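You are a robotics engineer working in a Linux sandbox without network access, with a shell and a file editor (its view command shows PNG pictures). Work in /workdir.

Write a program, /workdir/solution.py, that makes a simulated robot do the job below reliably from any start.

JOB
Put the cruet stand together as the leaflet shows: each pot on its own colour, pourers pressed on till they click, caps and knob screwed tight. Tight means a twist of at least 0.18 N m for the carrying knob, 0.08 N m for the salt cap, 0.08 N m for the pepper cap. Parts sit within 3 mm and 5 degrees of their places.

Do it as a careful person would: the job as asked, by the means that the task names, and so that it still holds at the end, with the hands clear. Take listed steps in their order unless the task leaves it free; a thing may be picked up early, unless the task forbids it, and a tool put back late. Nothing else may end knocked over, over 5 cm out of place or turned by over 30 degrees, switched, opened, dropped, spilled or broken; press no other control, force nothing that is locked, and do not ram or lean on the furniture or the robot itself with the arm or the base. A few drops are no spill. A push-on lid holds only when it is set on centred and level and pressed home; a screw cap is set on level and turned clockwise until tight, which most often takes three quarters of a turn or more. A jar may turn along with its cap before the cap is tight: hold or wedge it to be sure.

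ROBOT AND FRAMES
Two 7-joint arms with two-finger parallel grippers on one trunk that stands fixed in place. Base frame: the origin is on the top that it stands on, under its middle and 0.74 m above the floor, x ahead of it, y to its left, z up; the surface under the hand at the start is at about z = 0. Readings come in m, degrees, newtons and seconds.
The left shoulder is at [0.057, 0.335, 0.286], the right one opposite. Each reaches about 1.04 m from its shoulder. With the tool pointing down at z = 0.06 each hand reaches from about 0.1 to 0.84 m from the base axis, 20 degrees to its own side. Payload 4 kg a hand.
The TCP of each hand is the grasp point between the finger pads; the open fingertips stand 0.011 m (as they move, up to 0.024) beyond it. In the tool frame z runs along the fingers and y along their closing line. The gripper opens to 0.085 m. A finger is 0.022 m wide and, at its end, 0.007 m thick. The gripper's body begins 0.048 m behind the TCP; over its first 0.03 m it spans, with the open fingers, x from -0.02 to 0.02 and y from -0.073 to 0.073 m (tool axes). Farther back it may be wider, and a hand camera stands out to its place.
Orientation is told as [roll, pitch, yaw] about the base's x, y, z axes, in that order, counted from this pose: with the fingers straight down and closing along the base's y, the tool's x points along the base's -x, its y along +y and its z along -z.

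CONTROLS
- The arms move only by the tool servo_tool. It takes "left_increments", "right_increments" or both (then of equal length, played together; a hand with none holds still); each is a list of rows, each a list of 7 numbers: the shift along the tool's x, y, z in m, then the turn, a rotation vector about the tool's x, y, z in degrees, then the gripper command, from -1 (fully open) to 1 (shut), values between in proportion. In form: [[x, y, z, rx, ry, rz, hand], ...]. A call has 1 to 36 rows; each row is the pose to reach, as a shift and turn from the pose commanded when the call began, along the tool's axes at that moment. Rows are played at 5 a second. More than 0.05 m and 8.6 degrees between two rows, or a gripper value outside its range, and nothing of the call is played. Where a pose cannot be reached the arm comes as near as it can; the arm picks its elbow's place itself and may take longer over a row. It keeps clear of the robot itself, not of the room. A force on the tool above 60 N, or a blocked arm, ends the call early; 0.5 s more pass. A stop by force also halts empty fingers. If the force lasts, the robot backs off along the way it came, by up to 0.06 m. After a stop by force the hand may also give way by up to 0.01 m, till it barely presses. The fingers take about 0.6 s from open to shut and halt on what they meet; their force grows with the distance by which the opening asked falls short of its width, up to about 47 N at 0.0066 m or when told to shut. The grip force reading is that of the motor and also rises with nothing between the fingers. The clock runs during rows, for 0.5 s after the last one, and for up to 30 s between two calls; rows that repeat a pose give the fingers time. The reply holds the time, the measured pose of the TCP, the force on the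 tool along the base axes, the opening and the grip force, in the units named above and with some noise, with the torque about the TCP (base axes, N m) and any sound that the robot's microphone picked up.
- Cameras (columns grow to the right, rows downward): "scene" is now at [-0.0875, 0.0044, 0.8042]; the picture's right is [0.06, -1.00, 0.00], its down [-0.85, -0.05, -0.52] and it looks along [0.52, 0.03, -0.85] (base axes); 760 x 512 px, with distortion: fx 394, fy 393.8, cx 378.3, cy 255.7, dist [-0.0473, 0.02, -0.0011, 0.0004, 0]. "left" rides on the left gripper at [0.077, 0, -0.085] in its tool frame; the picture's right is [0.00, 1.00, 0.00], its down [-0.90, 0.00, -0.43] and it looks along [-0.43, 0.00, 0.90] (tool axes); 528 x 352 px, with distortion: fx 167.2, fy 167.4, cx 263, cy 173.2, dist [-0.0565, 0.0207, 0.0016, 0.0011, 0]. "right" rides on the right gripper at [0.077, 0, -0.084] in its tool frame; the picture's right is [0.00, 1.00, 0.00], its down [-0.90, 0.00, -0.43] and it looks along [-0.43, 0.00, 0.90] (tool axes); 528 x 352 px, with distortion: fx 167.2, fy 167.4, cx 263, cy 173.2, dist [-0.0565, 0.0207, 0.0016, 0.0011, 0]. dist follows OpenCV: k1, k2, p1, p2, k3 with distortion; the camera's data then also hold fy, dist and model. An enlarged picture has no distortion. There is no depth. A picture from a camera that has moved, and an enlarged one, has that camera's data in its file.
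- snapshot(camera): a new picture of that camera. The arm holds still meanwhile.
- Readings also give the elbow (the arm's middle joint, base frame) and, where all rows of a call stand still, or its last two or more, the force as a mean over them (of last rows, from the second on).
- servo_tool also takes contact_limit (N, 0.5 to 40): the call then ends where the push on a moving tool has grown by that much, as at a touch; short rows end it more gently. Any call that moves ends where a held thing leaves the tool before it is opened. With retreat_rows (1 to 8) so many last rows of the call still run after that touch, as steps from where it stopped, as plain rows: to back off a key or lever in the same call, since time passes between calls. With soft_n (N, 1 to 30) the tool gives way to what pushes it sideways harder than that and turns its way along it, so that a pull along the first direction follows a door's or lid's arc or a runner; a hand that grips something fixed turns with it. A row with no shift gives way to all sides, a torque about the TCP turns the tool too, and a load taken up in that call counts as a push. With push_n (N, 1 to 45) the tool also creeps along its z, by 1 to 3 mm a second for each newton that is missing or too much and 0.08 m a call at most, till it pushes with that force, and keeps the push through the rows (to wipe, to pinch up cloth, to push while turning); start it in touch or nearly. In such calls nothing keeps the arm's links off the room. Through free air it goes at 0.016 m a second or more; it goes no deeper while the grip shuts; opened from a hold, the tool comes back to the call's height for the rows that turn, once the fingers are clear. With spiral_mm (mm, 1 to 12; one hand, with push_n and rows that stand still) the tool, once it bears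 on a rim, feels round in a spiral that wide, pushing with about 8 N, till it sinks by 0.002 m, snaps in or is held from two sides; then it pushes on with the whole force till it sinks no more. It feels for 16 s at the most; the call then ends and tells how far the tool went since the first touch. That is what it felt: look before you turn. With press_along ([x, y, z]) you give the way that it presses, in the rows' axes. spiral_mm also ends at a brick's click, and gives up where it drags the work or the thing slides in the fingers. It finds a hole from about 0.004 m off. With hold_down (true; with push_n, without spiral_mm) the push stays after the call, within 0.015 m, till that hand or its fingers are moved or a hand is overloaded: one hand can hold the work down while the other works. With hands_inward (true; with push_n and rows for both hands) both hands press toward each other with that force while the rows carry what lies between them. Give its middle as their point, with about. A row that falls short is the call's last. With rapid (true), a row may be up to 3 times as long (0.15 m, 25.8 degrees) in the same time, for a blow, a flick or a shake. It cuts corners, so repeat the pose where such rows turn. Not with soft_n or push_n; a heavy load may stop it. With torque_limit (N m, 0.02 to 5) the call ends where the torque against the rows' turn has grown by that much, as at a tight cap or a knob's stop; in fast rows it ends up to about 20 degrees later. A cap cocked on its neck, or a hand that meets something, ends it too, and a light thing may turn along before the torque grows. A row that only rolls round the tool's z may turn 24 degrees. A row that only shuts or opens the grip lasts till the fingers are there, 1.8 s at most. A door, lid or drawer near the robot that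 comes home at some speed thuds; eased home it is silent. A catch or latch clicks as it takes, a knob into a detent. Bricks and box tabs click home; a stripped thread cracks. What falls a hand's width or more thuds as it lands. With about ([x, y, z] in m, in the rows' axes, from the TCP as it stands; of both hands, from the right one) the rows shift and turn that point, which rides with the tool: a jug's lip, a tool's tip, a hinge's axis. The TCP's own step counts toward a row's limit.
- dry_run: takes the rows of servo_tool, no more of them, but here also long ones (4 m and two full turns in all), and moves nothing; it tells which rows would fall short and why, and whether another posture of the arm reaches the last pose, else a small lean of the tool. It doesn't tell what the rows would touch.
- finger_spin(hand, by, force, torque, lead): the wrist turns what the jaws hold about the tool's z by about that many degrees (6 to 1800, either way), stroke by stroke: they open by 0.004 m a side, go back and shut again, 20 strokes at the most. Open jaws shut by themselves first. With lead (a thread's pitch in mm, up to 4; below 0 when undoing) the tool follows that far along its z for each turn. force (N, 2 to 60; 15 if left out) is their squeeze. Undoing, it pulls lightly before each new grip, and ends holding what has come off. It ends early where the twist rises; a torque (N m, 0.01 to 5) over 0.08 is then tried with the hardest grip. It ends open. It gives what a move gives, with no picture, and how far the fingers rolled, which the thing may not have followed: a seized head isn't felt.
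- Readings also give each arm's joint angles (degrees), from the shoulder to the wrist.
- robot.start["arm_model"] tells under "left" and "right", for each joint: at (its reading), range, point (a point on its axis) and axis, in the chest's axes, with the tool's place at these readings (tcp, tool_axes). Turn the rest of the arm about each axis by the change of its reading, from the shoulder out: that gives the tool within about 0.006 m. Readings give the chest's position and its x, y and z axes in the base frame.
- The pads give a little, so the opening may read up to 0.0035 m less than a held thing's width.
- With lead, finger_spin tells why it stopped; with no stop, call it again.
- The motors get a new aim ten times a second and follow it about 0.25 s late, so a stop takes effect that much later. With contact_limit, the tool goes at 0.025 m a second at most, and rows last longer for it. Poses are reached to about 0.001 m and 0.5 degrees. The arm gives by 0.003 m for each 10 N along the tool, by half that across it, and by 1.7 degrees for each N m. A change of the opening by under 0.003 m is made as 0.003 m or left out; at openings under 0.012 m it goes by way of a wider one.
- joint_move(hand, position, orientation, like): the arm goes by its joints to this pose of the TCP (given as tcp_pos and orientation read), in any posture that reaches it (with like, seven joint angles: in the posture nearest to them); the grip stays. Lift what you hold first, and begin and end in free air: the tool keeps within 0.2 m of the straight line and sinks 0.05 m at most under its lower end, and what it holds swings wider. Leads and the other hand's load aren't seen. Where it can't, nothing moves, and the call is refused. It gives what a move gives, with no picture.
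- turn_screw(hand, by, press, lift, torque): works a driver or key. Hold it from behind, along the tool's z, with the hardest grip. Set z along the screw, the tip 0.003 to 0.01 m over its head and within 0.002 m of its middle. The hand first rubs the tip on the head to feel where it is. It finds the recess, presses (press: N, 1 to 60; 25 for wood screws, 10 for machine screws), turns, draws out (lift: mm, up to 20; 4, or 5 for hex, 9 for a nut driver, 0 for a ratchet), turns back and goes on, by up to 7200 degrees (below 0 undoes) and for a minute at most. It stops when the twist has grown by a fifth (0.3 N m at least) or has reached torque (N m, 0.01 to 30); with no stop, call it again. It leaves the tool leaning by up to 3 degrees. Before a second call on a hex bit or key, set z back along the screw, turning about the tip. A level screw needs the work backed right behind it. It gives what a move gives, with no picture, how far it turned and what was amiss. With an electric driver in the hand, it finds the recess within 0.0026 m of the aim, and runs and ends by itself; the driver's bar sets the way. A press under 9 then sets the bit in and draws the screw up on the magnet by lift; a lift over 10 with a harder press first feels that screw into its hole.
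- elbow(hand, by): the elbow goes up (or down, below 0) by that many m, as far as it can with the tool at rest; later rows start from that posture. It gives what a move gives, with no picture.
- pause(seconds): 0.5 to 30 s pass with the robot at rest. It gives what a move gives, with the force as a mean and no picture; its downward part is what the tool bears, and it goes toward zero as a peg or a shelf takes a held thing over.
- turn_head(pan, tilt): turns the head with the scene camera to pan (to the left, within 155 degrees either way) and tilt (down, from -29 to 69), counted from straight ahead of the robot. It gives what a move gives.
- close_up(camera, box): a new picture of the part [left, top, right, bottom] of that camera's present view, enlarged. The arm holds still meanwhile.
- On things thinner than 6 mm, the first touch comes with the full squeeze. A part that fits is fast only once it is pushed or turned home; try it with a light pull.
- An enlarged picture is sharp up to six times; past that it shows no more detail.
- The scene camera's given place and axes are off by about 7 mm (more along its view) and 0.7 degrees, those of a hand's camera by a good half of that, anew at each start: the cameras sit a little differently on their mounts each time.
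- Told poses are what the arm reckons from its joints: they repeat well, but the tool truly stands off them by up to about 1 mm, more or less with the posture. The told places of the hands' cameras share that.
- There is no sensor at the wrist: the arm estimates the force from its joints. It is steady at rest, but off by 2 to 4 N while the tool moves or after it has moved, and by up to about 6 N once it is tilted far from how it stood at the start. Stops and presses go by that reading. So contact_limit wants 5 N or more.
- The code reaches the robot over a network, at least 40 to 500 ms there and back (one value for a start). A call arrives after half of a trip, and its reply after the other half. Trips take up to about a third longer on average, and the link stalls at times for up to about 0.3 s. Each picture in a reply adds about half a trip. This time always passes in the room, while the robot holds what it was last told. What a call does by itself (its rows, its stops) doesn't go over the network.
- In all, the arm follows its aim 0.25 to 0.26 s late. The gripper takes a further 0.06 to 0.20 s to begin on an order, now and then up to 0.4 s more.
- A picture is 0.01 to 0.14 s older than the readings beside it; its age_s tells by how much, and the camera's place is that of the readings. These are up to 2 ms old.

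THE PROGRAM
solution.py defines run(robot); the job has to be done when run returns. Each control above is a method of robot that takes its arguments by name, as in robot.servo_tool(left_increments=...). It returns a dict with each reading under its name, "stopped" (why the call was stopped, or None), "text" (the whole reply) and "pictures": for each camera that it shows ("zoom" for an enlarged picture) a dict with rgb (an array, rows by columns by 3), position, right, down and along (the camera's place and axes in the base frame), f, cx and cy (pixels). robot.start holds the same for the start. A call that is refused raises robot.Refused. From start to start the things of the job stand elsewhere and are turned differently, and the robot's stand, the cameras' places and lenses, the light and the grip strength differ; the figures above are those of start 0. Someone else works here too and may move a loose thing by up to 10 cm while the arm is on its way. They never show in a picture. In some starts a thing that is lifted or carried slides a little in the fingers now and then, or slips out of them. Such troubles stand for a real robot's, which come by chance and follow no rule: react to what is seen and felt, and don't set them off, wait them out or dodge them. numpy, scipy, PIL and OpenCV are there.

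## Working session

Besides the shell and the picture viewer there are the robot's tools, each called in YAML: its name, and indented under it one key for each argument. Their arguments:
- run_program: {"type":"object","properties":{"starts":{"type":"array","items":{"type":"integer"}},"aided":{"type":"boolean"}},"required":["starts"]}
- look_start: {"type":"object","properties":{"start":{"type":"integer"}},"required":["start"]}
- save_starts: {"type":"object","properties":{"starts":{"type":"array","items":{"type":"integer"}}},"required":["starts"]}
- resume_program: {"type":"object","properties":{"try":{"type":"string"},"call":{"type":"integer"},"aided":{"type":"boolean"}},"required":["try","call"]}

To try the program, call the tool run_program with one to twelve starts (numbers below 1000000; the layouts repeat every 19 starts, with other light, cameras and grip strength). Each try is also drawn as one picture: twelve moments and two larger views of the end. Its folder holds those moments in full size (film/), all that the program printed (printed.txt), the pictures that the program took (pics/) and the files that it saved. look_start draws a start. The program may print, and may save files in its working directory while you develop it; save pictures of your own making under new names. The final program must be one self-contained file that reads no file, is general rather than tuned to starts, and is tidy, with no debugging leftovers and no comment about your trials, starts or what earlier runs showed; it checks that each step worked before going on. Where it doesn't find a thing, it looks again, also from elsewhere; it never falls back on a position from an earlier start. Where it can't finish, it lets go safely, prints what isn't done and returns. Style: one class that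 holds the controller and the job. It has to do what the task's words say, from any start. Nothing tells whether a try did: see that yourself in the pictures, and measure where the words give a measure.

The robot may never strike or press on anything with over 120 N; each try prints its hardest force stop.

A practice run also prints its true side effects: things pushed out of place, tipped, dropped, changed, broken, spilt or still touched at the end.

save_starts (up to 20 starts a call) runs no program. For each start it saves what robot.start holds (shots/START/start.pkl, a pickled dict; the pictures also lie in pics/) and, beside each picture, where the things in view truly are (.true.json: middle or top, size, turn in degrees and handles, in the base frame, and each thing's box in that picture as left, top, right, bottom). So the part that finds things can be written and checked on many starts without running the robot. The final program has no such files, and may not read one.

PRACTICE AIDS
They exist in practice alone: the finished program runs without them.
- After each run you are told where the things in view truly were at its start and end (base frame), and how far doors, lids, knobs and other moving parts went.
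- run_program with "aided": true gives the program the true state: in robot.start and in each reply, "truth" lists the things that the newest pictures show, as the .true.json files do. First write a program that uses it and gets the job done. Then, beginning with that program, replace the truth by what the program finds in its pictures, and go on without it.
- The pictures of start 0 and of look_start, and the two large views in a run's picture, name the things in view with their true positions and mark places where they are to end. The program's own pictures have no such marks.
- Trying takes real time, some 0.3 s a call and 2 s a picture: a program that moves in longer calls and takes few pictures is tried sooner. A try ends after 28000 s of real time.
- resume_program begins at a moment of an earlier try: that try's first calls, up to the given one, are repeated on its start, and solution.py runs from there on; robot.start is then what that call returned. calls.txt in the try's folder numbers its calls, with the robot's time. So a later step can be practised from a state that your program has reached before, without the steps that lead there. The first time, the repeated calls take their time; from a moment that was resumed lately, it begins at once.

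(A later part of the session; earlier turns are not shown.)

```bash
        middle = np.clip((low + high) / 2, half, size - half)
        box = [int(edge) for edge in np.r_[middle - half, middle + half]]
        picture = self.call("close_up", camera=camera, box=box)["pictures"]["zoom"]
        image = cv2.GaussianBlur(picture["rgb"].astype(np.float32), (0, 0), 0.8)
        origin, axes = self.told_camera(picture)
        return SimpleNamespace(
            camera=camera, image=image, grain=grain(image), origin=origin, axes=axes, f=picture["f"],
            centre=np.array([picture["cx"], picture["cy"]]), tool=tool,
            opening=self.readings.get(camera + "_grip_width"))

    def look_at(self, camera, name, pose, margin=0.012):
        radii, heights = PARTS[name].kind.profile.T
        half = 0.11 if PARTS[name].kind is PLATE else radii.max()
        return self.look(camera, box_around(pose, half + margin, pose[2], pose[2] + heights[-1]))

    def overview(self):
        for hand in SIDES:
            self.park(hand)
        return self.look("scene", box_around(WORK_MIDDLE, WORK_REACH, 0, 0.05).clip([0.08, -1, 0], 0.84))

    def eye(self, view):
        return view.origin + view.axes @ self.trims[view.camera][:3]

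    def project(self, view, points, trim=None):
        trim = self.trims[view.camera] if trim is None else trim
        rays = ((points - view.origin) @ view.axes - trim[:3]) @ Rotation.from_rotvec(trim[3:]).as_matrix()
        return view.centre + view.f * rays[..., :2] / np.maximum(rays[..., 2:], 1e-3)

    def pixels_and_normals(self, view, points, tangents):
        pixels = self.project(view, points)
        along = unit(self.project(view, points + 1e-4 * tangents) - pixels)
        return pixels, np.stack([along[..., 1], -along[..., 0]], -1)

    @staticmethod
    def in_picture(view, pixels):
        return ((pixels > 3) & (pixels < np.array(view.image.shape[1::-1]) - 4)).all(-1)

    def in_sight(self, view, points, name):
        """Which points of that part are in the picture and hidden by no other part and no finger."""
        eye, others = self.eye(view), self.things(without=name)
        if self.held and self.held.name != name:
            others.append((PARTS[self.held.name].kind, self.held_place()))
        seen = self.in_picture(view, self.project(view, points))
        for shape, place in others:
            seen &= ~behind(points - place, eye - place, shape, 0.001)
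        if view.tool:
            start, ends = (eye - view.tool[0]) @ view.tool[1], (points - view.tool[0]) @ view.tool[1]
            boxes = hand_boxes(view.opening)[:8] + np.array([-0.001, 0.001])[:, None]
            shares = (boxes - start) / (ends - start + 1e-12)[:, None, None]
            enters, leaves = shares.min(2).max(2), shares.max(2).min(2)
            seen &= ~((enters < leaves) & (enters < 1) & (leaves > 0)).any(1)
        return seen

    def outline(self, view, name, pose):
        """What the view should show of a part, of the "foot" or of its "post", in that thing's frame."""
        eye = Rotation.from_euler("xyz", pose[3:], degrees=True).inv().apply(self.eye(view) - pose[:3])
        if name in ("foot", "post"):
            outline = round_outline(POST, eye)
            outline = outline[outline[:, 2] > 0.053]
            if name == "foot":
                marks = foot_marks()
                outline = np.vstack([outline, marks[~behind(marks[:, :3], eye, PEDESTAL, 0.001)]])
            name = "post"
        elif PARTS[name].kind is PLATE:
            marks = plate_marks()
            facing = (np.cross(marks[:, 3:], UP) * (eye - marks[:, :3])).sum(1) > 0
            outline = np.vstack([marks, marks[facing] - [0, 0, 0.004, 0, 0, 0]])
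            outline = outline[~behind(outline[:, :3], eye, PLATE, 0.001)]
        else:
            outline = round_outline(PARTS[name].kind, eye)
        return outline[self.in_sight(view, placed(pose, outline)[0], name)]

    @staticmethod
    def edges(view, pixels, normals, span):
        """The likeliest edge within so many pixels along each normal, and how well it agrees."""
        steps = np.arange(-span - 1, span + 1.01, 0.5)
        lines = pixels[:, None] + steps[:, None] * normals[:, None]
        colours = sample(view.image, lines)
        contrast = np.linalg.norm(colours[:, 2:] - colours[:, :-2], axis=2)
        before, here, after = contrast[:, :-2], contrast[:, 1:-1], contrast[:, 2:]
        agreement = (sample(view.grain, lines[:, 2:-2]) * doubled(normals)[:, None]).sum(2).clip(0)
        agreement *= (here >= before) & (here >= after)
        merit = agreement * np.sqrt(here) * np.exp(-(steps[2:-2] / span) ** 2)
        at = np.arange(len(pixels)), merit.argmax(1)
        nudge = (before[at] - after[at]) / np.minimum(before[at] - 2 * here[at] + after[at], -1e-6)
        return pixels + (steps[at[1] + 2] + 0.25 * nudge.clip(-1, 1))[:, None] * normals, agreement[at]

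    def fit(self, views, name, pose, spread, spans=(5, 3, 2), trim_spread=(0,) * 6):
        """Draw a thing's outline onto the edges in the views.

        The pose, and the trim of the first view's camera, give by about their spreads.
        Returns the pose and the least share of the outline that lies on edges in a view.
        """
        camera = views[0].camera
        start, spread = np.r_[pose, self.trims[camera]], np.r_[spread, trim_spread]
        free = np.diag(spread)[spread > 0]
        change = np.zeros(len(free))

        def misses(change):
            state = start + change @ free
            return [((self.project(view, placed(state, outline)[0], state[6:]) - edge) * normals).sum(1)
                    for view, outline, normals, edge, _ in matches]

        for span in spans:
            pose, matches = (start + change @ free)[:6], []
            for view in views:
                outline = self.outline(view, name, pose)
                if len(outline) < 12:
                    return pose, 0.0
                pixels, normals = self.pixels_and_normals(view, *placed(pose, outline))
                matches.append((view, outline, normals, *self.edges(view, pixels, normals, span)))
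            agreement = np.concatenate([match[4] for match in matches])
            for _ in range(3):
                miss = np.concatenate(misses(change))
                slopes = np.array([np.concatenate(misses(change + 1e-4 * step)) - miss
                                   for step in np.eye(len(free))]) / 1e-4
                weighted = slopes * agreement / (1 + (miss / (0.3 * span)) ** 2) ** 2
                change -= np.linalg.solve(weighted @ slopes.T + np.eye(len(free)), weighted @ miss + change)
            self.trims[camera] = (start + change @ free)[6:]
        support = [np.mean((np.abs(miss) < 1.2) * match[4]) for miss, match in zip(misses(change), matches)]
        return (start + change @ free)[:6], min(support)

    def colour_is(self, view, colour, points, around):
        """Whether those points have that colour, seen against the ones around."""
        medians = []
        for group in (points, around):
            pixels = self.project(view, group)
            pixels = pixels[self.in_picture(view, pixels)]
            if not len(pixels):
                return False
            medians.append(np.median(sample(view.image, pixels[None])[0], axis=0))
        hue, saturation, _ = cv2.cvtColor(medians[0][None, None], cv2.COLOR_RGB2HSV)[0, 0]
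        values = nearest_angle(hue, 120), saturation, medians[0].sum() / max(medians[1].sum(), 1)
        return all(low <= value <= high for value, (low, high) in zip(values, COLOURS[colour]))

    def looks_like(self, view, name, pose):
        """Whether a thing at that pose has the colours of that part."""
        if name == "foot":
            discs = [(colour, placed(pose, ring(SPOTS[colour][0] * MM, SPOTS[colour][1] * MM, 0.006, 0.012))[0])
                     for colour in ("green", "red", "blue")]
            return sum(self.colour_is(view, colour, disc, disc * 0 + pose[:3]) for colour, disc in discs) >= 2
        shape, eye = PARTS[name].kind, self.eye(view) - pose[:3]
        if shape is PLATE:
            return self.colour_is(view, "black", pose[:3] + ring(0, 0, 0.014, 0.009)[:, :3],
                                  pose[:3] + ring(0, 0, 0.004, 0.06)[:, :3])
        radius, height, outward, upward, _ = surface(shape, 0.002)
        spokes = ring(0, 0, 0, 1, np.pi / 8)[:, None, :3]
        points = (radius[:, None] * spokes + height[:, None] * UP).reshape(-1, 3)
        normals = (outward[:, None] * spokes + upward[:, None] * UP).reshape(-1, 3)
        weight = (normals * unit(eye - points)).sum(1).clip(0) ** 2 * np.hypot(*points[:, :2].T)
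        weight = np.cumsum(weight * ~behind(points, eye, shape, -0.0004))
        points = points[np.searchsorted(weight, np.linspace(0.01, 0.99, 40) * weight[-1])]
        around = ring(0, 0, 0, radius.max() + 0.015)[:, :3]
        around = around[~behind(around, eye, shape, 0.002)]
        return self.colour_is(view, PARTS[name].colour, pose[:3] + points, pose[:3] + around)

    def search_round(self, view, shape, middle, reach):
        """The poses near the middle at which the edges run most like that kind's outline."""
        eye = self.eye(view)
        distance = np.linalg.norm(eye - middle[:3])
        cell = np.clip(1.5 * distance / view.f, 0.001, 0.002)
        blocks = int(np.ceil(reach / (16 * cell)))
        steps = (np.arange(32 * blocks) - 16 * blocks + 0.5) * cell
        grid = middle[:3] + np.dstack([*np.meshgrid(steps, steps), np.zeros((len(steps),) * 2)])
        field = cv2.GaussianBlur(view.grain, (0, 0), 0.4 * cell * view.f / distance)
        score = np.zeros(grid.shape[:2])
        for i, j in np.ndindex(blocks, blocks):
            block = np.s_[32 * i:32 * i + 32, 32 * j:32 * j + 32]
            places = grid[block].reshape(-1, 3)
            outline = round_outline(shape, eye - places.mean(0), 0.004)
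            _, normals = self.pixels_and_normals(view, places.mean(0) + outline[:, :3], outline[:, 3:])
            found = sample(field, self.project(view, places[:, None] + outline[:, :3]))
            score[block] = (found * doubled(normals)).sum(2).mean(1).reshape(32, 32)
        peaks = (score == maximum_filter(score, 7)) & (score > 0.2)
        return [np.r_[place, 0, 0, 0] for place in grid[peaks][np.argsort(-score[peaks])[:30]]]

    def search_flat(self, view, marks, middle, reach, yaws, cell=0.0015):
        """The poses near the middle at which the edges run most like those level marks."""
        half = int(np.linalg.norm(marks[:, :2], axis=1).max() / cell) + 2
        steps = np.arange(-int(reach / cell) - half, int(reach / cell) + half + 1) * cell
        grid = middle[:3] + np.dstack([*np.meshgrid(steps, steps), np.full((len(steps),) * 2, marks[0, 2])])
        pixels = self.project(view, grid)
        blur = 0.4 * cell * view.f / np.linalg.norm(self.eye(view) - middle[:3])
        field = grain(sample(cv2.GaussianBlur(view.image, (0, 0), blur), pixels), 6.0)
        field *= cv2.erode(self.in_picture(view, pixels).astype(np.uint8), None)[..., None]
        score = best_yaw = np.zeros((len(steps) - 2 * half,) * 2)
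        for yaw in yaws:
            points, tangents = placed(np.r_[np.zeros(5), yaw], marks)
            columns, rows = np.rint(points[:, :2] / cell).astype(int).T + half
            pattern = np.zeros((2 * half + 1, 2 * half + 1, 2), np.float32)
            pattern[rows, columns] = -doubled(tangents)
            match = cv2.matchTemplate(field, pattern, cv2.TM_CCORR)
            score, best_yaw = np.maximum(score, match), np.where(match > score, yaw, best_yaw)
        peaks = (score == maximum_filter(score, 9)) & (score > 0)
        return [np.r_[place[:2], middle[2], 0, 0, yaw] for _, place, yaw in sorted(
            zip(score[peaks], grid[half:-half, half:-half][peaks], best_yaw[peaks]), key=lambda peak: -peak[0])[:5]]

    def candidates(self, view, name, middle, reach):
        """Likely poses of a thing near the middle, the best first.  A middle without a yaw leaves it open."""
        if name == "foot" or PARTS[name].kind is PLATE:
            yaws = np.arange(0, 360, 2) if len(middle) == 3 else middle[5] + np.arange(-8, 9, 2)
            poses = self.search_flat(view, foot_marks() if name == "foot" else plate_marks(), middle, reach, yaws)
        else:
            poses = self.search_round(view, PARTS[name].kind, middle, reach)
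        return [pose for pose in poses if self.looks_like(view, name, pose)][:3]

    def spot(self, view, name, middle, reach):
        """The pose of a thing near the middle and its support, or None and 0 if it is not seen there."""
        spread = [0.004, 0.004, 0, 0, 0, 3 if name in ("foot", "holder plate") else 0]
        fits = [self.fit([view], name, pose, spread) for pose in self.candidates(view, name, middle, reach)]
        return max([fit for fit in fits if fit[1] > SURE], key=lambda fit: fit[1], default=(None, 0))

    def search(self, view, name, middle, reach):
        """Look for a thing in a wide view, and make sure of it in enlarged ones."""
        fits = [(None, 0)]
        for pose in self.candidates(view, name, middle, reach):
            close = self.look_at(view.camera, "holder plate" if name == "foot" else name, pose, 0.02)
            fits.append(self.spot(close, name, pose, 0.012))
            if fits[-1][1] > 0.55:
                break
        return max(fits, key=lambda fit: fit[1])[0]

    def find(self, name, height):
        """Look for a thing from the head and, failing that, from the hands over the table."""
        pose = self.search(self.overview(), name, np.r_[WORK_MIDDLE[:2], height], WORK_REACH)
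        places = [(0.5, 0), (0.5, -0.25), (0.6, -0.2), (0.3, 0.1), (0.5, 0.25), (0.45, 0.4)]
        for x, y in places:
            if pose is None:
                hand, middle = "left" if y > 0.15 else "right", np.array([x, y, height])
                self.travel(hand, np.r_[x, y, 0.32, self.bearing(hand, middle), 0])
                pose = self.search(self.look(hand, box_around(middle, 0.22, 0, 0.1)), name, middle, 0.2)
        if pose is None:
            raise RuntimeError(f"the {name} is not to be seen")
        return pose

    def survey(self):
        """Note where the loose parts stand, as far as the head sees them."""
        view = self.overview()
        for name in PARTS:
            if name not in self.set_on:
                pose = self.search(view, name, WORK_MIDDLE, WORK_REACH)
                if pose is not None:
                    self.loose[name] = pose

    def calibrate(self, camera, views, poses):
        """Correct a camera's pose so that its views, which put the foot at those poses, agree on it."""
        marks, single = foot_marks(0.02), [0.005, 0.005, 0.005, 1, 1, 3]
        seen = [self.project(view, placed(self.fit([view], "foot", pose, single)[0], marks)[0])
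                for view, pose in zip(views, poses)]
        spread = np.array([0.005, 0.005, 0, 0, 0, 3]) * (camera in SIDES)

        def misses(change):
            points, trim = placed(self.stand + change[:6] * spread, marks)[0], change[6:] * TRIM_SPREAD
            return np.r_[np.ravel([self.project(view, points, trim) for view in views]) - np.ravel(seen), change]

        change = least_squares(misses, np.zeros(12)).x
        self.trims[camera] = change[6:] * TRIM_SPREAD
        self.stand, support = self.fit(views, "foot", self.stand + change[:6] * spread, spread,
                                       (4, 3, 2), TRIM_SPREAD)
        if support < SURE:
            raise RuntimeError(f"the views of the {camera} camera do not agree on the foot")

    def look_at_foot(self, camera, reach):
        corners = [[i * 0.108, j * 0.06, 0] for i in (-1, 1) for j in (-1, 1)] + [[0, 0, 0.16]]
        view = self.look(camera, np.vstack([box_around(corner, reach / 2, corner[2], corner[2]) for corner
                                            in self.stand[:3] + corners @ turn(self.stand[5]).T]))
        pose, _ = self.spot(view, "foot", self.stand, reach)
        if pose is None:
            raise RuntimeError("the foot is not where it was")
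        return view, pose

    def calibrate_hand(self, hand):
        """Look at the foot from all round and from two heights."""
        self.stand = self.find("foot", 0)
        self.openings[hand] = WIDE_OPEN
        views, poses = [], []
        for wound, lean, height, aside in [(0, 0, 0.33, 0), (90, 20, 0.27, 0), (125, 0, 0.22, 0.06),
                                           (45, 0, 0.22, -0.06), (-45, 0, 0.22, 0.06),
                                           (-125, 0, 0.22, -0.06), (-90, 20, 0.27, 0)]:
            heading = self.bearing(hand, self.stand) + wound
            offset = turn(heading) @ [0.8 * height * np.tan(np.radians(lean)), aside, height]
            goal = np.r_[self.stand[:3] + offset, heading, lean]
            while self.strain(hand, goal) > 0.8:
                goal[:2] -= 0.01 * unit(goal[:2] - self.shoulders[hand][:2])
            self.travel(hand, goal)
            view, pose = self.look_at_foot(hand, 0.02 if views else 0.045)
            views.append(view)
            poses.append(pose)
            self.stand = np.mean(poses, axis=0)
        self.calibrate(hand, views, poses)

    def calibrate_head(self):
        for hand in SIDES:
            self.park(hand)
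        view, pose = self.look_at_foot("scene", 0.05)
        self.calibrate("scene", [view], [pose])

    def track_stand(self, camera):
        """Find the stand where it was or, if it has been moved, nearby."""
        name, height = ("holder plate", PLATE.seat) if self.set_on else ("foot", 0)
        near = self.stand + [0, 0, height, 0, 0, 0]
        pose, support = self.fit([self.look_at(camera, "holder plate", near, 0.005)], name, near,
                                 [0.003, 0.003, 0, 0, 0, 2], (6, 3, 2))
        if support < SURE:
            wide = self.look(camera, box_around(near, 0.24, height, height))
            fits = [self.fit([wide], name, pose, [0.003, 0.003, 0, 0, 0, 2]) for pose in self.search_flat(
                wide, plate_marks() if self.set_on else foot_marks(), near, 0.13, near[5] + np.arange(-40, 41, 2))]
            pose, support = max(fits, key=lambda fit: fit[1], default=(near, 0))
        if support < SURE:
            raise RuntimeError("the stand is not to be seen")
        moved = np.linalg.norm(pose[:2] - self.stand[:2]) > 0.006
        self.stand = pose * [1, 1, 0, 1, 1, 1]
        return moved

    # ---------------------------------------------------------------- handling

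    def held_place(self):
        position, axes = self.tool(self.held.hand)
        return position + axes @ self.held.hold

    def look_from_above(self, hand, name):
        """Look straight down on a part, note where it and its neighbours are now, and return the view."""
        for _ in range(3):
            place = self.loose[name]
            bearing = self.bearing(hand, place)
            outward = np.degrees(np.arctan2(*(place - self.stand)[1::-1]))
            heading = np.clip(nearest_angle(outward, bearing), bearing - 115, bearing + 115)
            self.travel(hand, np.r_[place[:2] - turn(heading)[:2, 0] * 0.06, 0.22, heading, 0])
            wide = self.look(hand, box_around(place, 0.15, 0, 0.05))
            for other in set(PARTS) - set(self.set_on) - {name, "holder plate"}:
                if np.linalg.norm(self.loose.get(other, place)[:2] - place[:2]) < 0.2:
                    pose, support = self.spot(wide, other, np.r_[place[:2], FLOORS[1]], 0.14)
                    if support > 0.5:
                        self.loose[other] = pose
            view = self.look_at(hand, name, place, 0.02)
            pose, _ = self.spot(view, name, place, 0.015)
            if pose is not None:
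                self.loose[name] = pose
                return view
            pose = self.search(wide, name, place[:3], 0.14)
            self.loose[name] = self.find(name, FLOORS[1]) if pose is None else pose
        raise RuntimeError(f"the {name} is not seen from above")

    def pick(self, name):
        """Take a loose part."""
        shape = PARTS[name].kind
        if name not in self.loose:
            self.loose[name] = self.find(name, FLOORS[1])
        hand = self.plan(name)[0]
        above = self.look_from_above(hand, name)
        if self.plan(name)[0] != hand:
            hand = self.plan(name)[0]
            above = self.look_from_above(hand, name)
        _, lean, heading = self.plan(name)
        self.bad_headings.append(heading)
        hold, place = self.hold(shape, lean), self.loose[name]
        self.openings[hand] = shape.width + (0.02 if shape is PLATE else 0.012)
        hover = self.hand_pose(place + np.r_[UP * (shape.profile[-1, 1] - shape.grip + 0.02), 0, 0, 0],
                               heading, lean, hold)
        self.travel(hand, np.r_[hover[:2], max(hover[2], OVER_PARTS + 0.025), hover[3:]])
        if self.lower(hand, hover) > 0.004:
            raise RuntimeError(f"something is in the way over the {name}")
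        beside = self.look_at(hand, name, place)
        flat = 3 * (shape is PLATE)
        found, support = self.fit([above, beside], name, place, [0.003, 0.003, 0.004, 0, 0, flat], (12, 6, 3, 2))
        found[2] = FLOORS[np.abs(FLOORS - found[2]).argmin()] if found[2] < 0.008 else found[2]
        found, support = self.fit([beside], name, found, [0.002, 0.002, 0, 0, 0, flat], (4, 2))
        if support < SURE or np.linalg.norm(found[:2] - place[:2]) > 0.004:
            raise RuntimeError(f"the {name} is not where it was")
        heading += (found[5] - place[5])
        self.loose[name] = found
        goal = self.hand_pose(found, heading, lean, hold)
        self.move(hand, goal + np.r_[0, 0, hover[2] - goal[2] - 0.008, 0, 0])
        short = self.lower(hand, goal)
        if short > 0.0045:
            raise RuntimeError(f"the fingers do not get down beside the {name}")
        width = self.grip(hand, 0)
        position, axes = self.tool(hand)
        hold = axes.T @ (found[:3] - position) * [1, 0, 1]
        self.held = SimpleNamespace(name=name, hand=hand, hold=hold, lean=self.pose(hand)[4], source=found,
                                    heading=heading, facing=nearest_angle(heading - found[5], 90))
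        del self.loose[name]
        if abs(width - shape.width) > 0.004:
            raise RuntimeError(f"the fingers did not close on the {name}")
        self.held.seen = self.see_held()

    def see_held(self):
        """Where the hand's own camera sees the held part: its place in the tool frame, and its lean."""
        held, shape = self.held, PARTS[self.held.name].kind
        position, axes = self.tool(held.hand)
        heading, lean = self.pose(held.hand)[3:]
        pose = np.r_[self.held_place(), 0, lean - held.lean, heading]
        if shape is PLATE:
            pose[4:] = (pose[4], heading) if held.facing < 90 else (-pose[4], heading - 180)
        view = self.look_at(held.hand, held.name, pose, 0.008)
        found, support = self.fit([view], held.name, pose, [0.003, 0.003, 0.003, 0, 3, shape is PLATE], (10, 6, 3, 2))
        upright = axes.T @ Rotation.from_euler("xyz", found[3:], degrees=True).apply(UP)
        return SimpleNamespace(hold=axes.T @ (found[:3] - position), support=support,
                               lean=np.degrees(np.arctan2(-upright[0], -upright[2])))

    def check_hold(self):
        """Make sure that the part is still in the hand, and allow for it if it has slid."""
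        held = self.held
        if self.readings[held.hand + "_grip_width"] < PARTS[held.name].kind.width - 0.006:
            raise RuntimeError(f"the {held.name} has slipped out")
        seen = self.see_held()
        slid, tipped = seen.hold - held.seen.hold, seen.lean - held.seen.lean
        if seen.support > SURE and (np.linalg.norm(slid) > 0.002 or abs(tipped) > 2.5):
            held.hold, held.lean, held.seen = held.hold + slid * [1, 0, 1], held.lean + tipped, seen

    def aim(self, name):
        """Where the held part has to come down: over its hole, or over the part that takes it."""
        hand, onto = self.held.hand, PARTS[name].onto
        if PARTS[name].kind is SLEEVE:
            view = self.look(hand, box_around(self.stand, 0.012, 0.09, 0.16))
            pose, support = self.fit([view], "post", self.stand, [0.001, 0.001, 0, 0, 0, 0], (8, 4, 2))
        elif onto:
            view = self.look_at(hand, onto, self.seat(onto))
            pose, support = self.fit([view], onto, self.seat(onto), [0.001, 0.001, 0, 0, 0, 0], (6, 3, 2))
        else:
            return self.seat(name)[:2]
        near = support > SURE and np.linalg.norm(pose[:2] - self.seat(name)[:2]) < 0.0025
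        return pose[:2] if near else self.seat(name)[:2]

    def bring(self, name):
        """Carry the held part over its seat, and return the hand's pose with the part set on."""
        held, shape = self.held, PARTS[name].kind
        hand, camera = held.hand, "scene" if shape is PLATE else held.hand

        def over(place, height):
            return self.hand_pose(np.r_[place[:2], height], heading, held.lean, held.hold)

        for _ in range(4):
            headings, cost = self.rate_headings(hand, name, self.seat(name), held.lean, True)
            heading = headings[int(held.facing > 90) if shape is PLATE else cost.argmin()]
            goal = over(self.seat(name), OVER_STAND)
            self.travel(hand, goal, goal[2] - OVER_STAND)
            self.check_hold()
            if self.track_stand(camera):
                continue
            if shape is PLATE:
                heading = nearest_angle(self.stand[5] + 180 * (held.facing > 90), heading)
            elif shape.meets < 0.14:
                self.move(hand, over(self.seat(name), OVER_STAND - 0.003))
                if self.lower(hand, over(self.seat(name), shape.meets + 0.025), 8) > 0.004:
                    raise RuntimeError(f"something is in the way of the {name}")
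                self.check_hold()
                if self.track_stand(camera):
                    continue
            place = self.aim(name)
            for height in (0.014, 0.008, 0.004):
                self.follow(hand, [over(place, shape.meets + height)], step=0.004, contact_limit=8)
            return over(place, shape.rests)
        raise RuntimeError("the stand does not stay in one place")

    def insert(self, name):
        """Lower the held part onto its seat, feeling for the way in where it bears on a rim."""
        hand, shape = self.held.hand, PARTS[name].kind
        slack = min((shape.meets - shape.rests) / 2, 0.003)
        for spiral in (3, 4, 6):
            goal = self.bring(name)
            self.lower(hand, goal - [0, 0, 0.003, 0, 0])
            for _ in range(2):
                if self.pose(hand)[2] - goal[2] > slack:
                    self.play(hand, [self.pose(hand)] * 8, push_n=10, spiral_mm=spiral)
                    self.lower(hand, np.r_[self.pose(hand)[:2], goal[2] - 0.003, self.pose(hand)[3:]], 8)
            if self.pose(hand)[2] - goal[2] <= slack:
                self.held = None
                self.set_on.append(name)
                self.grip(hand, shape.width + (0.02 if shape is PLATE else 0.008))
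                return hand
        raise RuntimeError(f"the {name} does not go onto its seat")

    def withdraw(self, hand):
        """Take the open hand up and clear of the stand."""
        pose = self.pose(hand)
        self.move(hand, self.ceiling(hand, np.r_[pose[:2], max(pose[2] + 0.03, OVER_STAND + 0.028), pose[3:]]))

    def put_back(self):
        """Set the held part down where it was taken from, and let go."""
        held = self.held
        if self.readings[held.hand + "_grip_width"] > PARTS[held.name].kind.width - 0.006:
            goal = self.hand_pose(held.source, held.heading, held.lean, held.hold)
            if np.linalg.norm(self.held_place()[:2] - held.source[:2]) > 0.01:
                self.travel(held.hand, goal + [0, 0, OVER_PARTS, 0, 0], goal[2] - held.source[2])
            self.lower(held.hand, goal - [0, 0, 0.008, 0, 0])
            self.loose[held.name] = held.source
        self.held = None
        self.grip(held.hand, PARTS[held.name].kind.width + 0.012)

    # --------------------------------------------------------------- fastening

    def come_onto(self, hand, name, heading, lean, opening, height):
        """Bring the empty hand down over a part on the stand, with that part's underside at that height."""
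        hold = self.hold(PARTS[name].kind, lean)
        self.openings[hand] = opening
        self.travel(hand, self.hand_pose(np.r_[self.seat(name)[:2], OVER_STAND + 0.01], heading, lean, hold))
        self.track_stand(hand)
        goal = self.hand_pose(np.r_[self.seat(name)[:2], height], heading, lean, hold)
        if self.lower(hand, goal) > 0.003:
            raise RuntimeError(f"the fingers do not get down to the {name}")

    def screw_knob(self, hand, name):
        """Spin the knob down its thread till the wrist feels the twist."""
        pose = self.pose(hand)
        self.move(hand, np.r_[pose[:3], self.bearing(hand, pose) + 90, 0])
        rolled = 0
        for by in (720, 720, 540, 180, 120, 90, 90, 90):
            reply = self.call("finger_spin", hand=hand, by=by, force=20, torque=KNOB_TWIST, lead=1.0)
            rolled += by
            if "rose to the torque" in reply["text"]:
                return
        raise RuntimeError(f"the {name} does not get tight")

    def press_pourer(self, hand, name):
        """Press on the pourer's shoulder, with the fingertips on both sides of its spout, till it clicks."""
        start = self.pose(hand)
        self.move(hand, start + [0, 0, 0.022, 0, 0])
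        self.grip(hand, 0.012)
        self.lower(hand, start + [0, 0, 0.008, 0, 0])
        for push in (20, 30, 40, 45, 45):
            if not any("snap" in sound or "click" in sound for sound in self.sounds):
                self.play(hand, [self.pose(hand)] * 8, push_n=push)
        self.openings[hand] = 0.012
        self.follow(hand, [self.pose(hand) + [0, 0, 0.03, 0, 0]])
        if not any("snap" in sound or "click" in sound for sound in self.sounds):
            raise RuntimeError(f"the {name} does not click")

    def twist(self, hand, place):
        """The torque on the tool about the upright axis through a place."""
        lever = self.tool(hand)[0] - place[:3]
        force = np.array(self.readings[hand + "_force"])
        return self.readings[hand + "_wrist_torque"][2] + np.cross(lever, force)[2]

    def screw_cap(self, hand, name):
        """Turn the cap in short strokes, pressing the shaker onto the foot so that it cannot spin freely.

        The twist that a stroke has left is the step in the wrist's torque as the fingers let go.
        """
        options, steps = [], 2 * CAP_SWEEP // 5 + 1
        for side in SIDES:
            for lean in CAP.leans:
                headings, cost = self.rate_headings(side, name, self.seat(name), lean, True)
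                cost = np.convolve(cost, np.ones(steps) / steps, "valid") + 0.3 * (side != hand)
                options.append((cost.min(), side, lean, headings[cost.argmin() + steps // 2]))
        _, best_hand, lean, middle = min(options)
        opening, hold = CAP.width + 0.006, self.hold(CAP, lean)
        self.withdraw(hand)
        hand = best_hand
        self.come_onto(hand, name, middle, lean, CAP.width + 0.01, CAP.rests - 0.002)
        place = self.seat(name)
        for stroke in range(18):
            place[2] = max(CAP.rests - 0.002 - 0.0004 * stroke, CAP.seat - 0.0005)
            arc = [self.hand_pose(place, middle + angle, lean, hold) for angle in np.linspace(CAP_SWEEP, -CAP_SWEEP, 11)]
            self.openings[hand] = opening
            self.play(hand, [pose + [0, 0, 0.01 * (stroke > 0), 0, 0] for pose in arc[::-1][0 if stroke else 5:]])
            self.move(hand, arc[0])
            self.grip(hand, 0)
            self.play(hand, [self.pose(hand)] * 3 + arc[1:], push_n=20 if stroke < 13 else 26)
            loaded = self.twist(hand, place)
            self.grip(hand, opening)
            if stroke >= 8 and loaded - self.twist(hand, place) >= CAP_TWIST:
                return hand
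        raise RuntimeError(f"the {name} does not get tight")

    # --------------------------------------------------------------------- job

    def confirm(self, hand, name):
        """See that a part stands on its seat."""
        for wound in (0, -60, 60):
            pose = self.pose(hand)
            if wound:
                self.travel(hand, np.r_[self.seat(name)[:2], 0.23, self.bearing(hand, pose) + wound, 0])
            self.track_stand(hand)
            seat = self.seat(name)
            view = self.look_at(hand, name, seat)
            pose, support = self.fit([view], name, seat, [0.002, 0.002, 0, 0, 0, 0])
            if support > SURE and np.linalg.norm(pose[:2] - seat[:2]) < 0.0025:
                return
        raise RuntimeError(f"the {name} is not seen on its seat")

    def mount(self, name):
        shape = PARTS[name].kind
        self.sounds.clear()
        self.pick(name)
        hand = self.insert(name)
        if shape is PLATE:
            pose = self.pose(hand)
            self.move(hand, pose - np.r_[tool_axes(*pose[3:])[:, 2] * 0.05, 0, 0])
        elif shape is KNOB:
            self.screw_knob(hand, name)
        elif shape is POURER:
            self.press_pourer(hand, name)
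        elif shape is CAP:
            hand = self.screw_cap(hand, name)
        self.withdraw(hand)
        self.confirm(hand, name)

    def let_go(self):
        if self.held:
            self.put_back()
        for hand in SIDES:
            if self.pose(hand)[2] < OVER_STAND:
                self.withdraw(hand)

    def persist(self, step, *arguments):
        """Do a step, and begin it anew, with empty hands, where it goes wrong."""
        for tries_left in range(4, -1, -1):
            try:
                return step(*arguments)
            except RuntimeError as trouble:
                if not tries_left:
                    raise
                print(f"{trouble}: trying again")
                self.let_go()

    def assemble(self):
        self.take_posture()
        self.call("turn_head", pan=0, tilt=60)
        self.lenses["scene"] = self.call("snapshot", camera="scene")["pictures"]["scene"]
        for hand in SIDES:
            self.persist(self.calibrate_hand, hand)
        self.persist(self.calibrate_head)
        self.survey()
        for name in PARTS:
            self.bad_headings.clear()
            self.persist(self.mount, name)
            self.done.append(name)
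            print(f"{name}: in place")

    def run(self):
        try:
            self.assemble()
        except RuntimeError as trouble:
            print(f"giving up: {trouble}")
        try:
            self.let_go()
            for hand in SIDES:
                self.park(hand)
        except RuntimeError as trouble:
            print(f"while clearing the hands: {trouble}")
        left = [name for name in PARTS if name not in self.done]
        print("not done: " + ", ".join(left) if left else "the cruet stand is complete")


def run(robot):
    CruetStand(robot).run()
E
cat > wrap.py <<'E'
"""development wrapper: logs what core does against the truth"""
import sys,pickle,time,traceback,builtins,numpy as np,cv2
sys.path.insert(0,'/workdir/dev')
import core
from core import *
def r1(a,k=1e3): return np.round(np.array(a,float)*k,1).tolist()
class Dev(CruetStand):
    def __init__(s,robot):
        s.f=open('dev.txt','w'); s.truth={}; s.n=0; s.pics=[]; s.depth=0
        super().__init__(robot); s.keep(robot.start)
    def log(s,*a): print('%d %.0f'%(s.n,s.readings.get('clock',0)),*a,file=s.f,flush=True)
    def keep(s,r):
        for t in r.get('truth',[]): s.truth[t['name']]=t
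    def call(s,c,**a):
        r=super().call(c,**a); s.n+=1; s.keep(r)
        if c not in('close_up','snapshot'):
            h=a.get('hand') or ('left' if 'left_increments' in a else 'right')
            ex=[l[:110] for l in r['text'].split('\n') if not l.startswith(('clock','left_','right_','chest','head pan'))]
            ex=['TOUCH' if 'force on the tool changed' in l else l for l in ex]
            s.log('  .',c[:5],h[0],len(a.get(h+'_increments',[])),{k:v for k,v in a.items() if k in('contact_limit','push_n','spiral_mm','by')} or '',r1(r[h+'_tcp_pos']),r1(s.pose(h)[3:],1),'F',r[h+'_force'],'Tz',r[h+'_wrist_torque'][2],'w',r[h+'_grip_width'],'J67',r[h+'_joint angles'][5:],ex or '')
        elif c=='close_up': s.lastpic=r['pictures']['zoom']
        return r
    def look(s,cam,pts):
        v=super().look(cam,pts); v.n=s.n
        s.pics.append(dict(n=s.n,cam=cam,pic={**s.lastpic,'rgb':None},tool=v.tool,opening=v.opening,truth=dict(s.truth),state=pickle.dumps((s.stand,s.loose,s.held,s.set_on,s.trims)),jpg=cv2.imencode('.jpg',s.lastpic['rgb'],[1,97])[1],by=sys._getframe(1).f_code.co_name+'<'+sys._getframe(2).f_code.co_name))
        return v
    def err(s,name,pose):
        t=s.truth.get('cruet stand foot' if name in('foot','post') else name)
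        if not t: return ''
        return 'err %s z%.0f tilt %s'%(r1(pose[:2]-np.array(t['centre'][:2])),(pose[2]-t['foot_top_z'][0])*1e3,t['tilt'])+(' yaw %.1f'%nearest_angle(pose[5]-t['yaw'],0) if name in('foot','holder plate') else '')
    def fit(s,views,name,pose,*a,**k):
        p,sup=super().fit(views,name,pose,*a,**k); by=sys._getframe(1).f_code.co_name
        if by not in('spot','<listcomp>') : s.log('  fit',by,[v.n for v in views][:3],name,'sup %.2f'%sup,r1(p[:3]),'moved',r1(p[:3]-pose[:3]),r1(p[3:]-pose[3:],1),s.err(name,p))
        return p,sup
    def spot(s,v,name,m,reach):
        p,sup=super().spot(v,name,m,reach); s.log('  spot',sys._getframe(1).f_code.co_name,v.n,name,'sup %.2f'%sup,'' if p is None else s.err(name,p)); return p,sup
    def see_held(s):
        r=super().see_held(); h=s.held; t=s.truth.get(h.name); tr=''
        if t:
            p,R=s.tool(h.hand); tr='true %s tilt %s'%(r1(R.T@(np.array(t['centre'])-[0,0,t['size'][2]/2]-p)-h.hold),t['tilt'])
        s.log(' held',h.name,'seen-hold',r1(r.hold-h.hold),'lean %.1f'%(r.lean-h.lean),'sup %.2f'%r.support,tr); return r
    def plan(s,name):
        r=super().plan(name); s.log(' plan',name,r[0],r[1],round(r[2])); return r
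    def twist(s,h,p):
        t=super().twist(h,p); s.tw=getattr(s,'tw',[])+[t]
        if len(s.tw)%2==0: s.log(' twist %.3f'%(s.tw[-2]-s.tw[-1]))
        return t
    def mount(s,name):
        s.log('== mount',name)
        try: super().mount(name)
        except RuntimeError as e: s.log('!! trouble',name,e); raise
        t=s.truth.get(name); s.log('== done',name,t and (t['centre'],t['foot_top_z'],t['tilt']))
    def run(s):
        try: super().run()
        except Exception: s.log('!! crash',traceback.format_exc()); print('CRASH',traceback.format_exc()[-700:])
        finally: pickle.dump((s.pics,{k:v for k,v in s.robot.start.items()}),open('log.pkl','wb'))
def run(robot):
    out=[]; core.print=lambda *a:out.append(' '.join(map(str,a)))
    Dev(robot).run()
    print([l for l in out if 'in place' not in l])
E
cat > /workdir/solution.py <<'E'
import sys
sys.path.insert(0,'/workdir/dev')
from wrap import run
E
cat > off.py <<'E'
"""offline helpers"""
import pickle,numpy as np,cv2,sys
from types import SimpleNamespace
from core import *
from data import *
def make(start):
    return CruetStand(SimpleNamespace(start=start))
def view(s,cam,p,tool=None,opening=None):
    image=cv2.GaussianBlur(p['rgb'].astype(np.float32),(0,0),.8); o,a=s.told_camera(p)
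    return SimpleNamespace(camera=cam,image=image,rgb=p['rgb'],grain=grain(image),origin=o,axes=a,f=p['f'],centre=np.array([p['cx'],p['cy']]),tool=tool,opening=opening)
def recall(s,e):
    s.stand,s.loose,s.held,s.set_on,s.trims=pickle.loads(e['state'])
    if e['tool']:
        from scipy.spatial.transform import Rotation
        s.readings[e['cam']+'_tcp_pos']=e['tool'][0]; s.readings[e['cam']+'_orientation']=Rotation.from_matrix(e['tool'][1]*[-1,1,-1]).as_euler('xyz',degrees=True)
    return view(s,e['cam'],{**e['pic'],'rgb':cv2.imdecode(e['jpg'],1)},e['tool'],e['opening'])
def tpose(t): return np.array([*t['centre'][:2],t['foot_top_z'][0],0,0,t['yaw']],float)
def overlay(s,v,P,scale=2):
    im=cv2.resize(v.rgb,None,fx=scale,fy=scale,interpolation=cv2.INTER_CUBIC); px=(s.project(v,P)+.5)*scale-.5
    for p in px: cv2.circle(im,(int(round(p[0])),int(round(p[1]))),1,(0,255,255),-1)
    return im
E
cat > t6.py <<'E'
from off import *; import time,collections
cal=pickle.load(open('/tmp/cal2.pkl','rb')); TP=collections.defaultdict(list); FP=collections.defaultdict(list)
for st,d in list(runs().items())[::2]:
    L,start=load(d); s=make(start)
    for h in cal[st]: s.trims[h]=cal[st][h][0]
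    T=L[-1]['truth']; s.stand=tpose(T['cruet stand foot']); s.loose={n:tpose(T[n]) for n in PARTS}
    for e in L:
        if e['tag'] not in PARTS: continue
        v=view(s,e['cam'],e['pic'],e['pose'],e['w']); g=s.loose[e['tag']]
        for n in PARTS:
            if n=='holder plate' and e['tag']!=n: continue
            p,sup=s.spot(v,n,g,.015 if n==e['tag'] else .06)
            if n==e['tag']: TP[n].append((round(sup,2),0 if p is None else round(1e3*np.linalg.norm(p[:2]-g[:2]),1)))
            elif p is not None and np.linalg.norm(p[:2]-s.loose[n][:2])>.006: FP[n].append((round(sup,2),st,e['tag']))
for n in PARTS: print(n,[(float(a),float(b)) for a,b in TP[n]],'FALSE',[(float(a),b,c) for a,b,c in FP[n]])
E
time python3 t6.py
```

```text
holder plate [(0.0, 0.0), (0.85, 0.7), (0.85, 0.6), (0.87, 0.9), (0.89, 1.8), (0.82, 0.4), (0.84, 1.2), (0.88, 0.7)] FALSE []
handle sleeve [(0.83, 0.3), (0.78, 1.1), (0.79, 0.7), (0.83, 0.7), (0.79, 0.5), (0.8, 0.4), (0.85, 1.1), (0.75, 1.0)] FALSE [(0.37, 1, 'salt shaker'), (0.41, 1, 'carrying knob'), (0.38, 1, 'holder plate'), (0.33, 4, 'vinegar cruet'), (0.3, 4, 'oil cruet'), (0.37, 6, 'holder plate'), (0.34, 8, 'piri-piri bottle'), (0.33, 8, 'carrying knob'), (0.44, 8, 'pepper shaker'), (0.42, 8, 'holder plate'), (0.72, 10, 'vinegar pourer'), (0.36, 10, 'holder plate'), (0.41, 12, 'toothpick pot'), (0.32, 12, 'holder plate'), (0.36, 12, 'oil pourer'), (0.37, 15, 'piri-piri bottle'), (0.44, 15, 'pepper shaker'), (0.34, 15, 'vinegar cruet'), (0.42, 15, 'holder plate'), (0.35, 18, 'pepper shaker'), (0.32, 18, 'holder plate')]
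carrying knob [(0.91, 0.8), (0.89, 0.1), (0.96, 1.6), (0.92, 0.5), (0.92, 0.7), (0.9, 1.4), (0.92, 1.8), (0.96, 1.7)] FALSE [(0.56, 1, 'salt shaker'), (0.41, 1, 'piri-piri bottle'), (0.52, 1, 'toothpick pot'), (0.53, 1, 'holder plate'), (0.51, 4, 'salt shaker'), (0.62, 4, 'piri-piri bottle'), (0.58, 4, 'pepper cap'), (0.34, 4, 'vinegar pourer'), (0.32, 4, 'holder plate'), (0.39, 4, 'oil pourer'), (0.34, 4, 'oil cruet'), (0.31, 6, 'salt shaker'), (0.39, 6, 'vinegar pourer'), (0.37, 6, 'oil cruet'), (0.47, 8, 'piri-piri bottle'), (0.32, 8, 'pepper cap'), (0.5, 8, 'pepper shaker'), (0.33, 8, 'handle sleeve'), (0.44, 8, 'toothpick pot'), (0.37, 8, 'vinegar cruet'), (0.33, 8, 'oil pourer'), (0.39, 8, 'oil cruet'), (0.37, 8, 'holder plate'), (0.58, 10, 'salt shaker'), (0.34, 10, 'salt cap'), (0.42, 10, 'toothpick pot'), (0.37, 10, 'vinegar cruet'), (0.49, 10, 'vinegar pourer'), (0.3, 10, 'holder plate'), (0.52, 12, 'salt shaker'), (0.44, 12, 'piri-piri bottle'), (0.37, 12, 'toothpick pot'), (0.32, 12, 'vinegar cruet'), (0.49, 12, 'vinegar pourer'), (0.63, 15, 'piri-piri bottle'), (0.3, 15, 'toothpick pot'), (0.37, 15, 'vinegar cruet'), (0.33, 15, 'holder plate'), (0.47, 18, 'salt shaker'), (0.31, 18, 'handle sleeve'), (0.47, 18, 'vinegar cruet'), (0.43, 18, 'vinegar pourer'), (0.37, 18, 'oil cruet')]
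oil cruet [(0.67, 0.1), (0.65, 0.9), (0.61, 1.0), (0.76, 0.7), (0.69, 1.2), (0.73, 0.5), (0.72, 0.9), (0.64, 0.2)] FALSE []
vinegar cruet [(0.76, 0.2), (0.66, 0.9), (0.64, 0.5), (0.77, 0.5), (0.74, 0.8), (0.68, 0.2), (0.77, 0.9), (0.72, 0.5)] FALSE [(0.5, 4, 'vinegar pourer'), (0.5, 6, 'vinegar pourer'), (0.37, 12, 'vinegar pourer')]
oil pourer [(0.79, 0.3), (0.74, 1.4), (0.71, 0.9), (0.87, 0.9), (0.8, 1.0), (0.77, 0.5), (0.81, 1.2), (0.82, 0.2)] FALSE []
vinegar pourer [(0.82, 1.1), (0.73, 1.1), (0.73, 0.6), (0.78, 1.1), (0.83, 0.8), (0.78, 0.6), (0.8, 0.8), (0.8, 0.0)] FALSE [(0.59, 8, 'vinegar cruet')]
salt shaker [(0.62, 0.4), (0.58, 0.9), (0.63, 0.6), (0.62, 0.8), (0.63, 0.6), (0.65, 0.4), (0.58, 1.1), (0.53, 0.8)] FALSE [(0.35, 1, 'handle sleeve'), (0.33, 1, 'carrying knob'), (0.33, 1, 'oil cruet'), (0.46, 4, 'handle sleeve'), (0.32, 4, 'vinegar cruet'), (0.33, 4, 'oil cruet'), (0.37, 6, 'toothpick pot'), (0.36, 6, 'oil cruet'), (0.9, 8, 'toothpick pot'), (0.31, 8, 'holder plate'), (0.33, 10, 'vinegar cruet'), (0.32, 10, 'holder plate'), (0.37, 12, 'pepper shaker'), (0.3, 12, 'holder plate'), (0.83, 15, 'toothpick pot'), (0.4, 15, 'vinegar cruet'), (0.67, 15, 'oil pourer'), (0.37, 15, 'holder plate'), (0.32, 18, 'pepper shaker'), (0.3, 18, 'handle sleeve'), (0.32, 18, 'vinegar cruet'), (0.33, 18, 'holder plate'), (0.31, 18, 'oil cruet')]
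pepper shaker [(0.66, 0.5), (0.67, 0.3), (0.68, 1.1), (0.65, 0.7), (0.59, 0.5), (0.64, 1.1), (0.65, 1.9), (0.65, 1.2)] FALSE [(0.65, 4, 'oil pourer'), (0.42, 8, 'oil pourer'), (0.45, 15, 'handle sleeve'), (0.88, 18, 'toothpick pot'), (0.36, 18, 'vinegar cruet')]
salt cap [(0.83, 0.8), (0.85, 0.8), (0.85, 1.6), (0.83, 1.7), (0.87, 0.8), (0.84, 1.2), (0.81, 0.9), (0.87, 2.0)] FALSE [(0.53, 1, 'salt shaker'), (0.35, 1, 'piri-piri bottle'), (0.34, 1, 'handle sleeve'), (0.48, 1, 'holder plate'), (0.36, 4, 'salt shaker'), (0.34, 4, 'toothpick pot'), (0.81, 4, 'holder plate'), (0.46, 6, 'salt shaker'), (0.32, 6, 'piri-piri bottle'), (0.46, 6, 'toothpick pot'), (0.71, 6, 'holder plate'), (0.34, 6, 'oil cruet'), (0.54, 8, 'piri-piri bottle'), (0.38, 8, 'salt shaker'), (0.65, 8, 'oil cruet'), (0.61, 8, 'holder plate'), (0.34, 10, 'piri-piri bottle'), (0.49, 10, 'toothpick pot'), (0.35, 10, 'vinegar cruet'), (0.71, 10, 'holder plate'), (0.52, 12, 'salt shaker'), (0.36, 12, 'piri-piri bottle'), (0.36, 12, 'vinegar pourer'), (0.59, 12, 'holder plate'), (0.47, 15, 'piri-piri bottle'), (0.34, 15, 'pepper shaker'), (0.32, 15, 'toothpick pot'), (0.47, 15, 'vinegar cruet'), (0.65, 15, 'oil cruet'), (0.59, 15, 'holder plate'), (0.33, 18, 'salt shaker'), (0.49, 18, 'toothpick pot'), (0.71, 18, 'holder plate')]
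pepper cap [(0.81, 1.0), (0.74, 0.8), (0.71, 1.3), (0.69, 0.6), (0.71, 0.8), (0.64, 0.4), (0.69, 2.8), (0.74, 1.3)] FALSE [(0.35, 1, 'piri-piri bottle'), (0.33, 1, 'salt cap'), (0.35, 1, 'toothpick pot'), (0.45, 1, 'handle sleeve'), (0.34, 1, 'carrying knob'), (0.36, 1, 'oil pourer'), (0.5, 4, 'handle sleeve'), (0.4, 4, 'oil pourer'), (0.34, 6, 'handle sleeve'), (0.36, 6, 'vinegar pourer'), (0.35, 6, 'holder plate'), (0.37, 6, 'oil pourer'), (0.62, 8, 'salt shaker'), (0.35, 8, 'salt cap'), (0.36, 8, 'pepper shaker'), (0.32, 8, 'handle sleeve'), (0.32, 8, 'oil pourer'), (0.5, 10, 'salt shaker'), (0.36, 10, 'pepper shaker'), (0.5, 10, 'oil cruet'), (0.35, 12, 'handle sleeve'), (0.36, 12, 'carrying knob'), (0.35, 12, 'oil pourer'), (0.42, 15, 'carrying knob'), (0.95, 15, 'pepper shaker'), (0.42, 15, 'handle sleeve'), (0.99, 18, 'pepper shaker'), (0.4, 18, 'handle sleeve')]
piri-piri bottle [(0.67, 0.3), (0.57, 0.9), (0.6, 1.2), (0.62, 1.0), (0.59, 0.9), (0.54, 0.8), (0.64, 0.9), (0.64, 1.0)] FALSE [(0.35, 1, 'toothpick pot'), (0.32, 1, 'vinegar cruet'), (0.33, 4, 'vinegar cruet'), (0.49, 4, 'vinegar pourer'), (0.3, 4, 'holder plate'), (0.34, 6, 'vinegar cruet'), (0.31, 8, 'vinegar cruet'), (0.32, 8, 'holder plate'), (0.32, 10, 'salt shaker'), (0.41, 10, 'vinegar pourer'), (0.32, 12, 'vinegar pourer')]
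toothpick pot [(0.7, 0.5), (0.82, 0.5), (0.8, 1.1), (0.73, 0.2), (0.82, 0.6), (0.76, 0.9), (0.74, 1.7), (0.87, 1.4)] FALSE []
real	2m25.412s
user	2m26.509s
sys	0m0.784s
```

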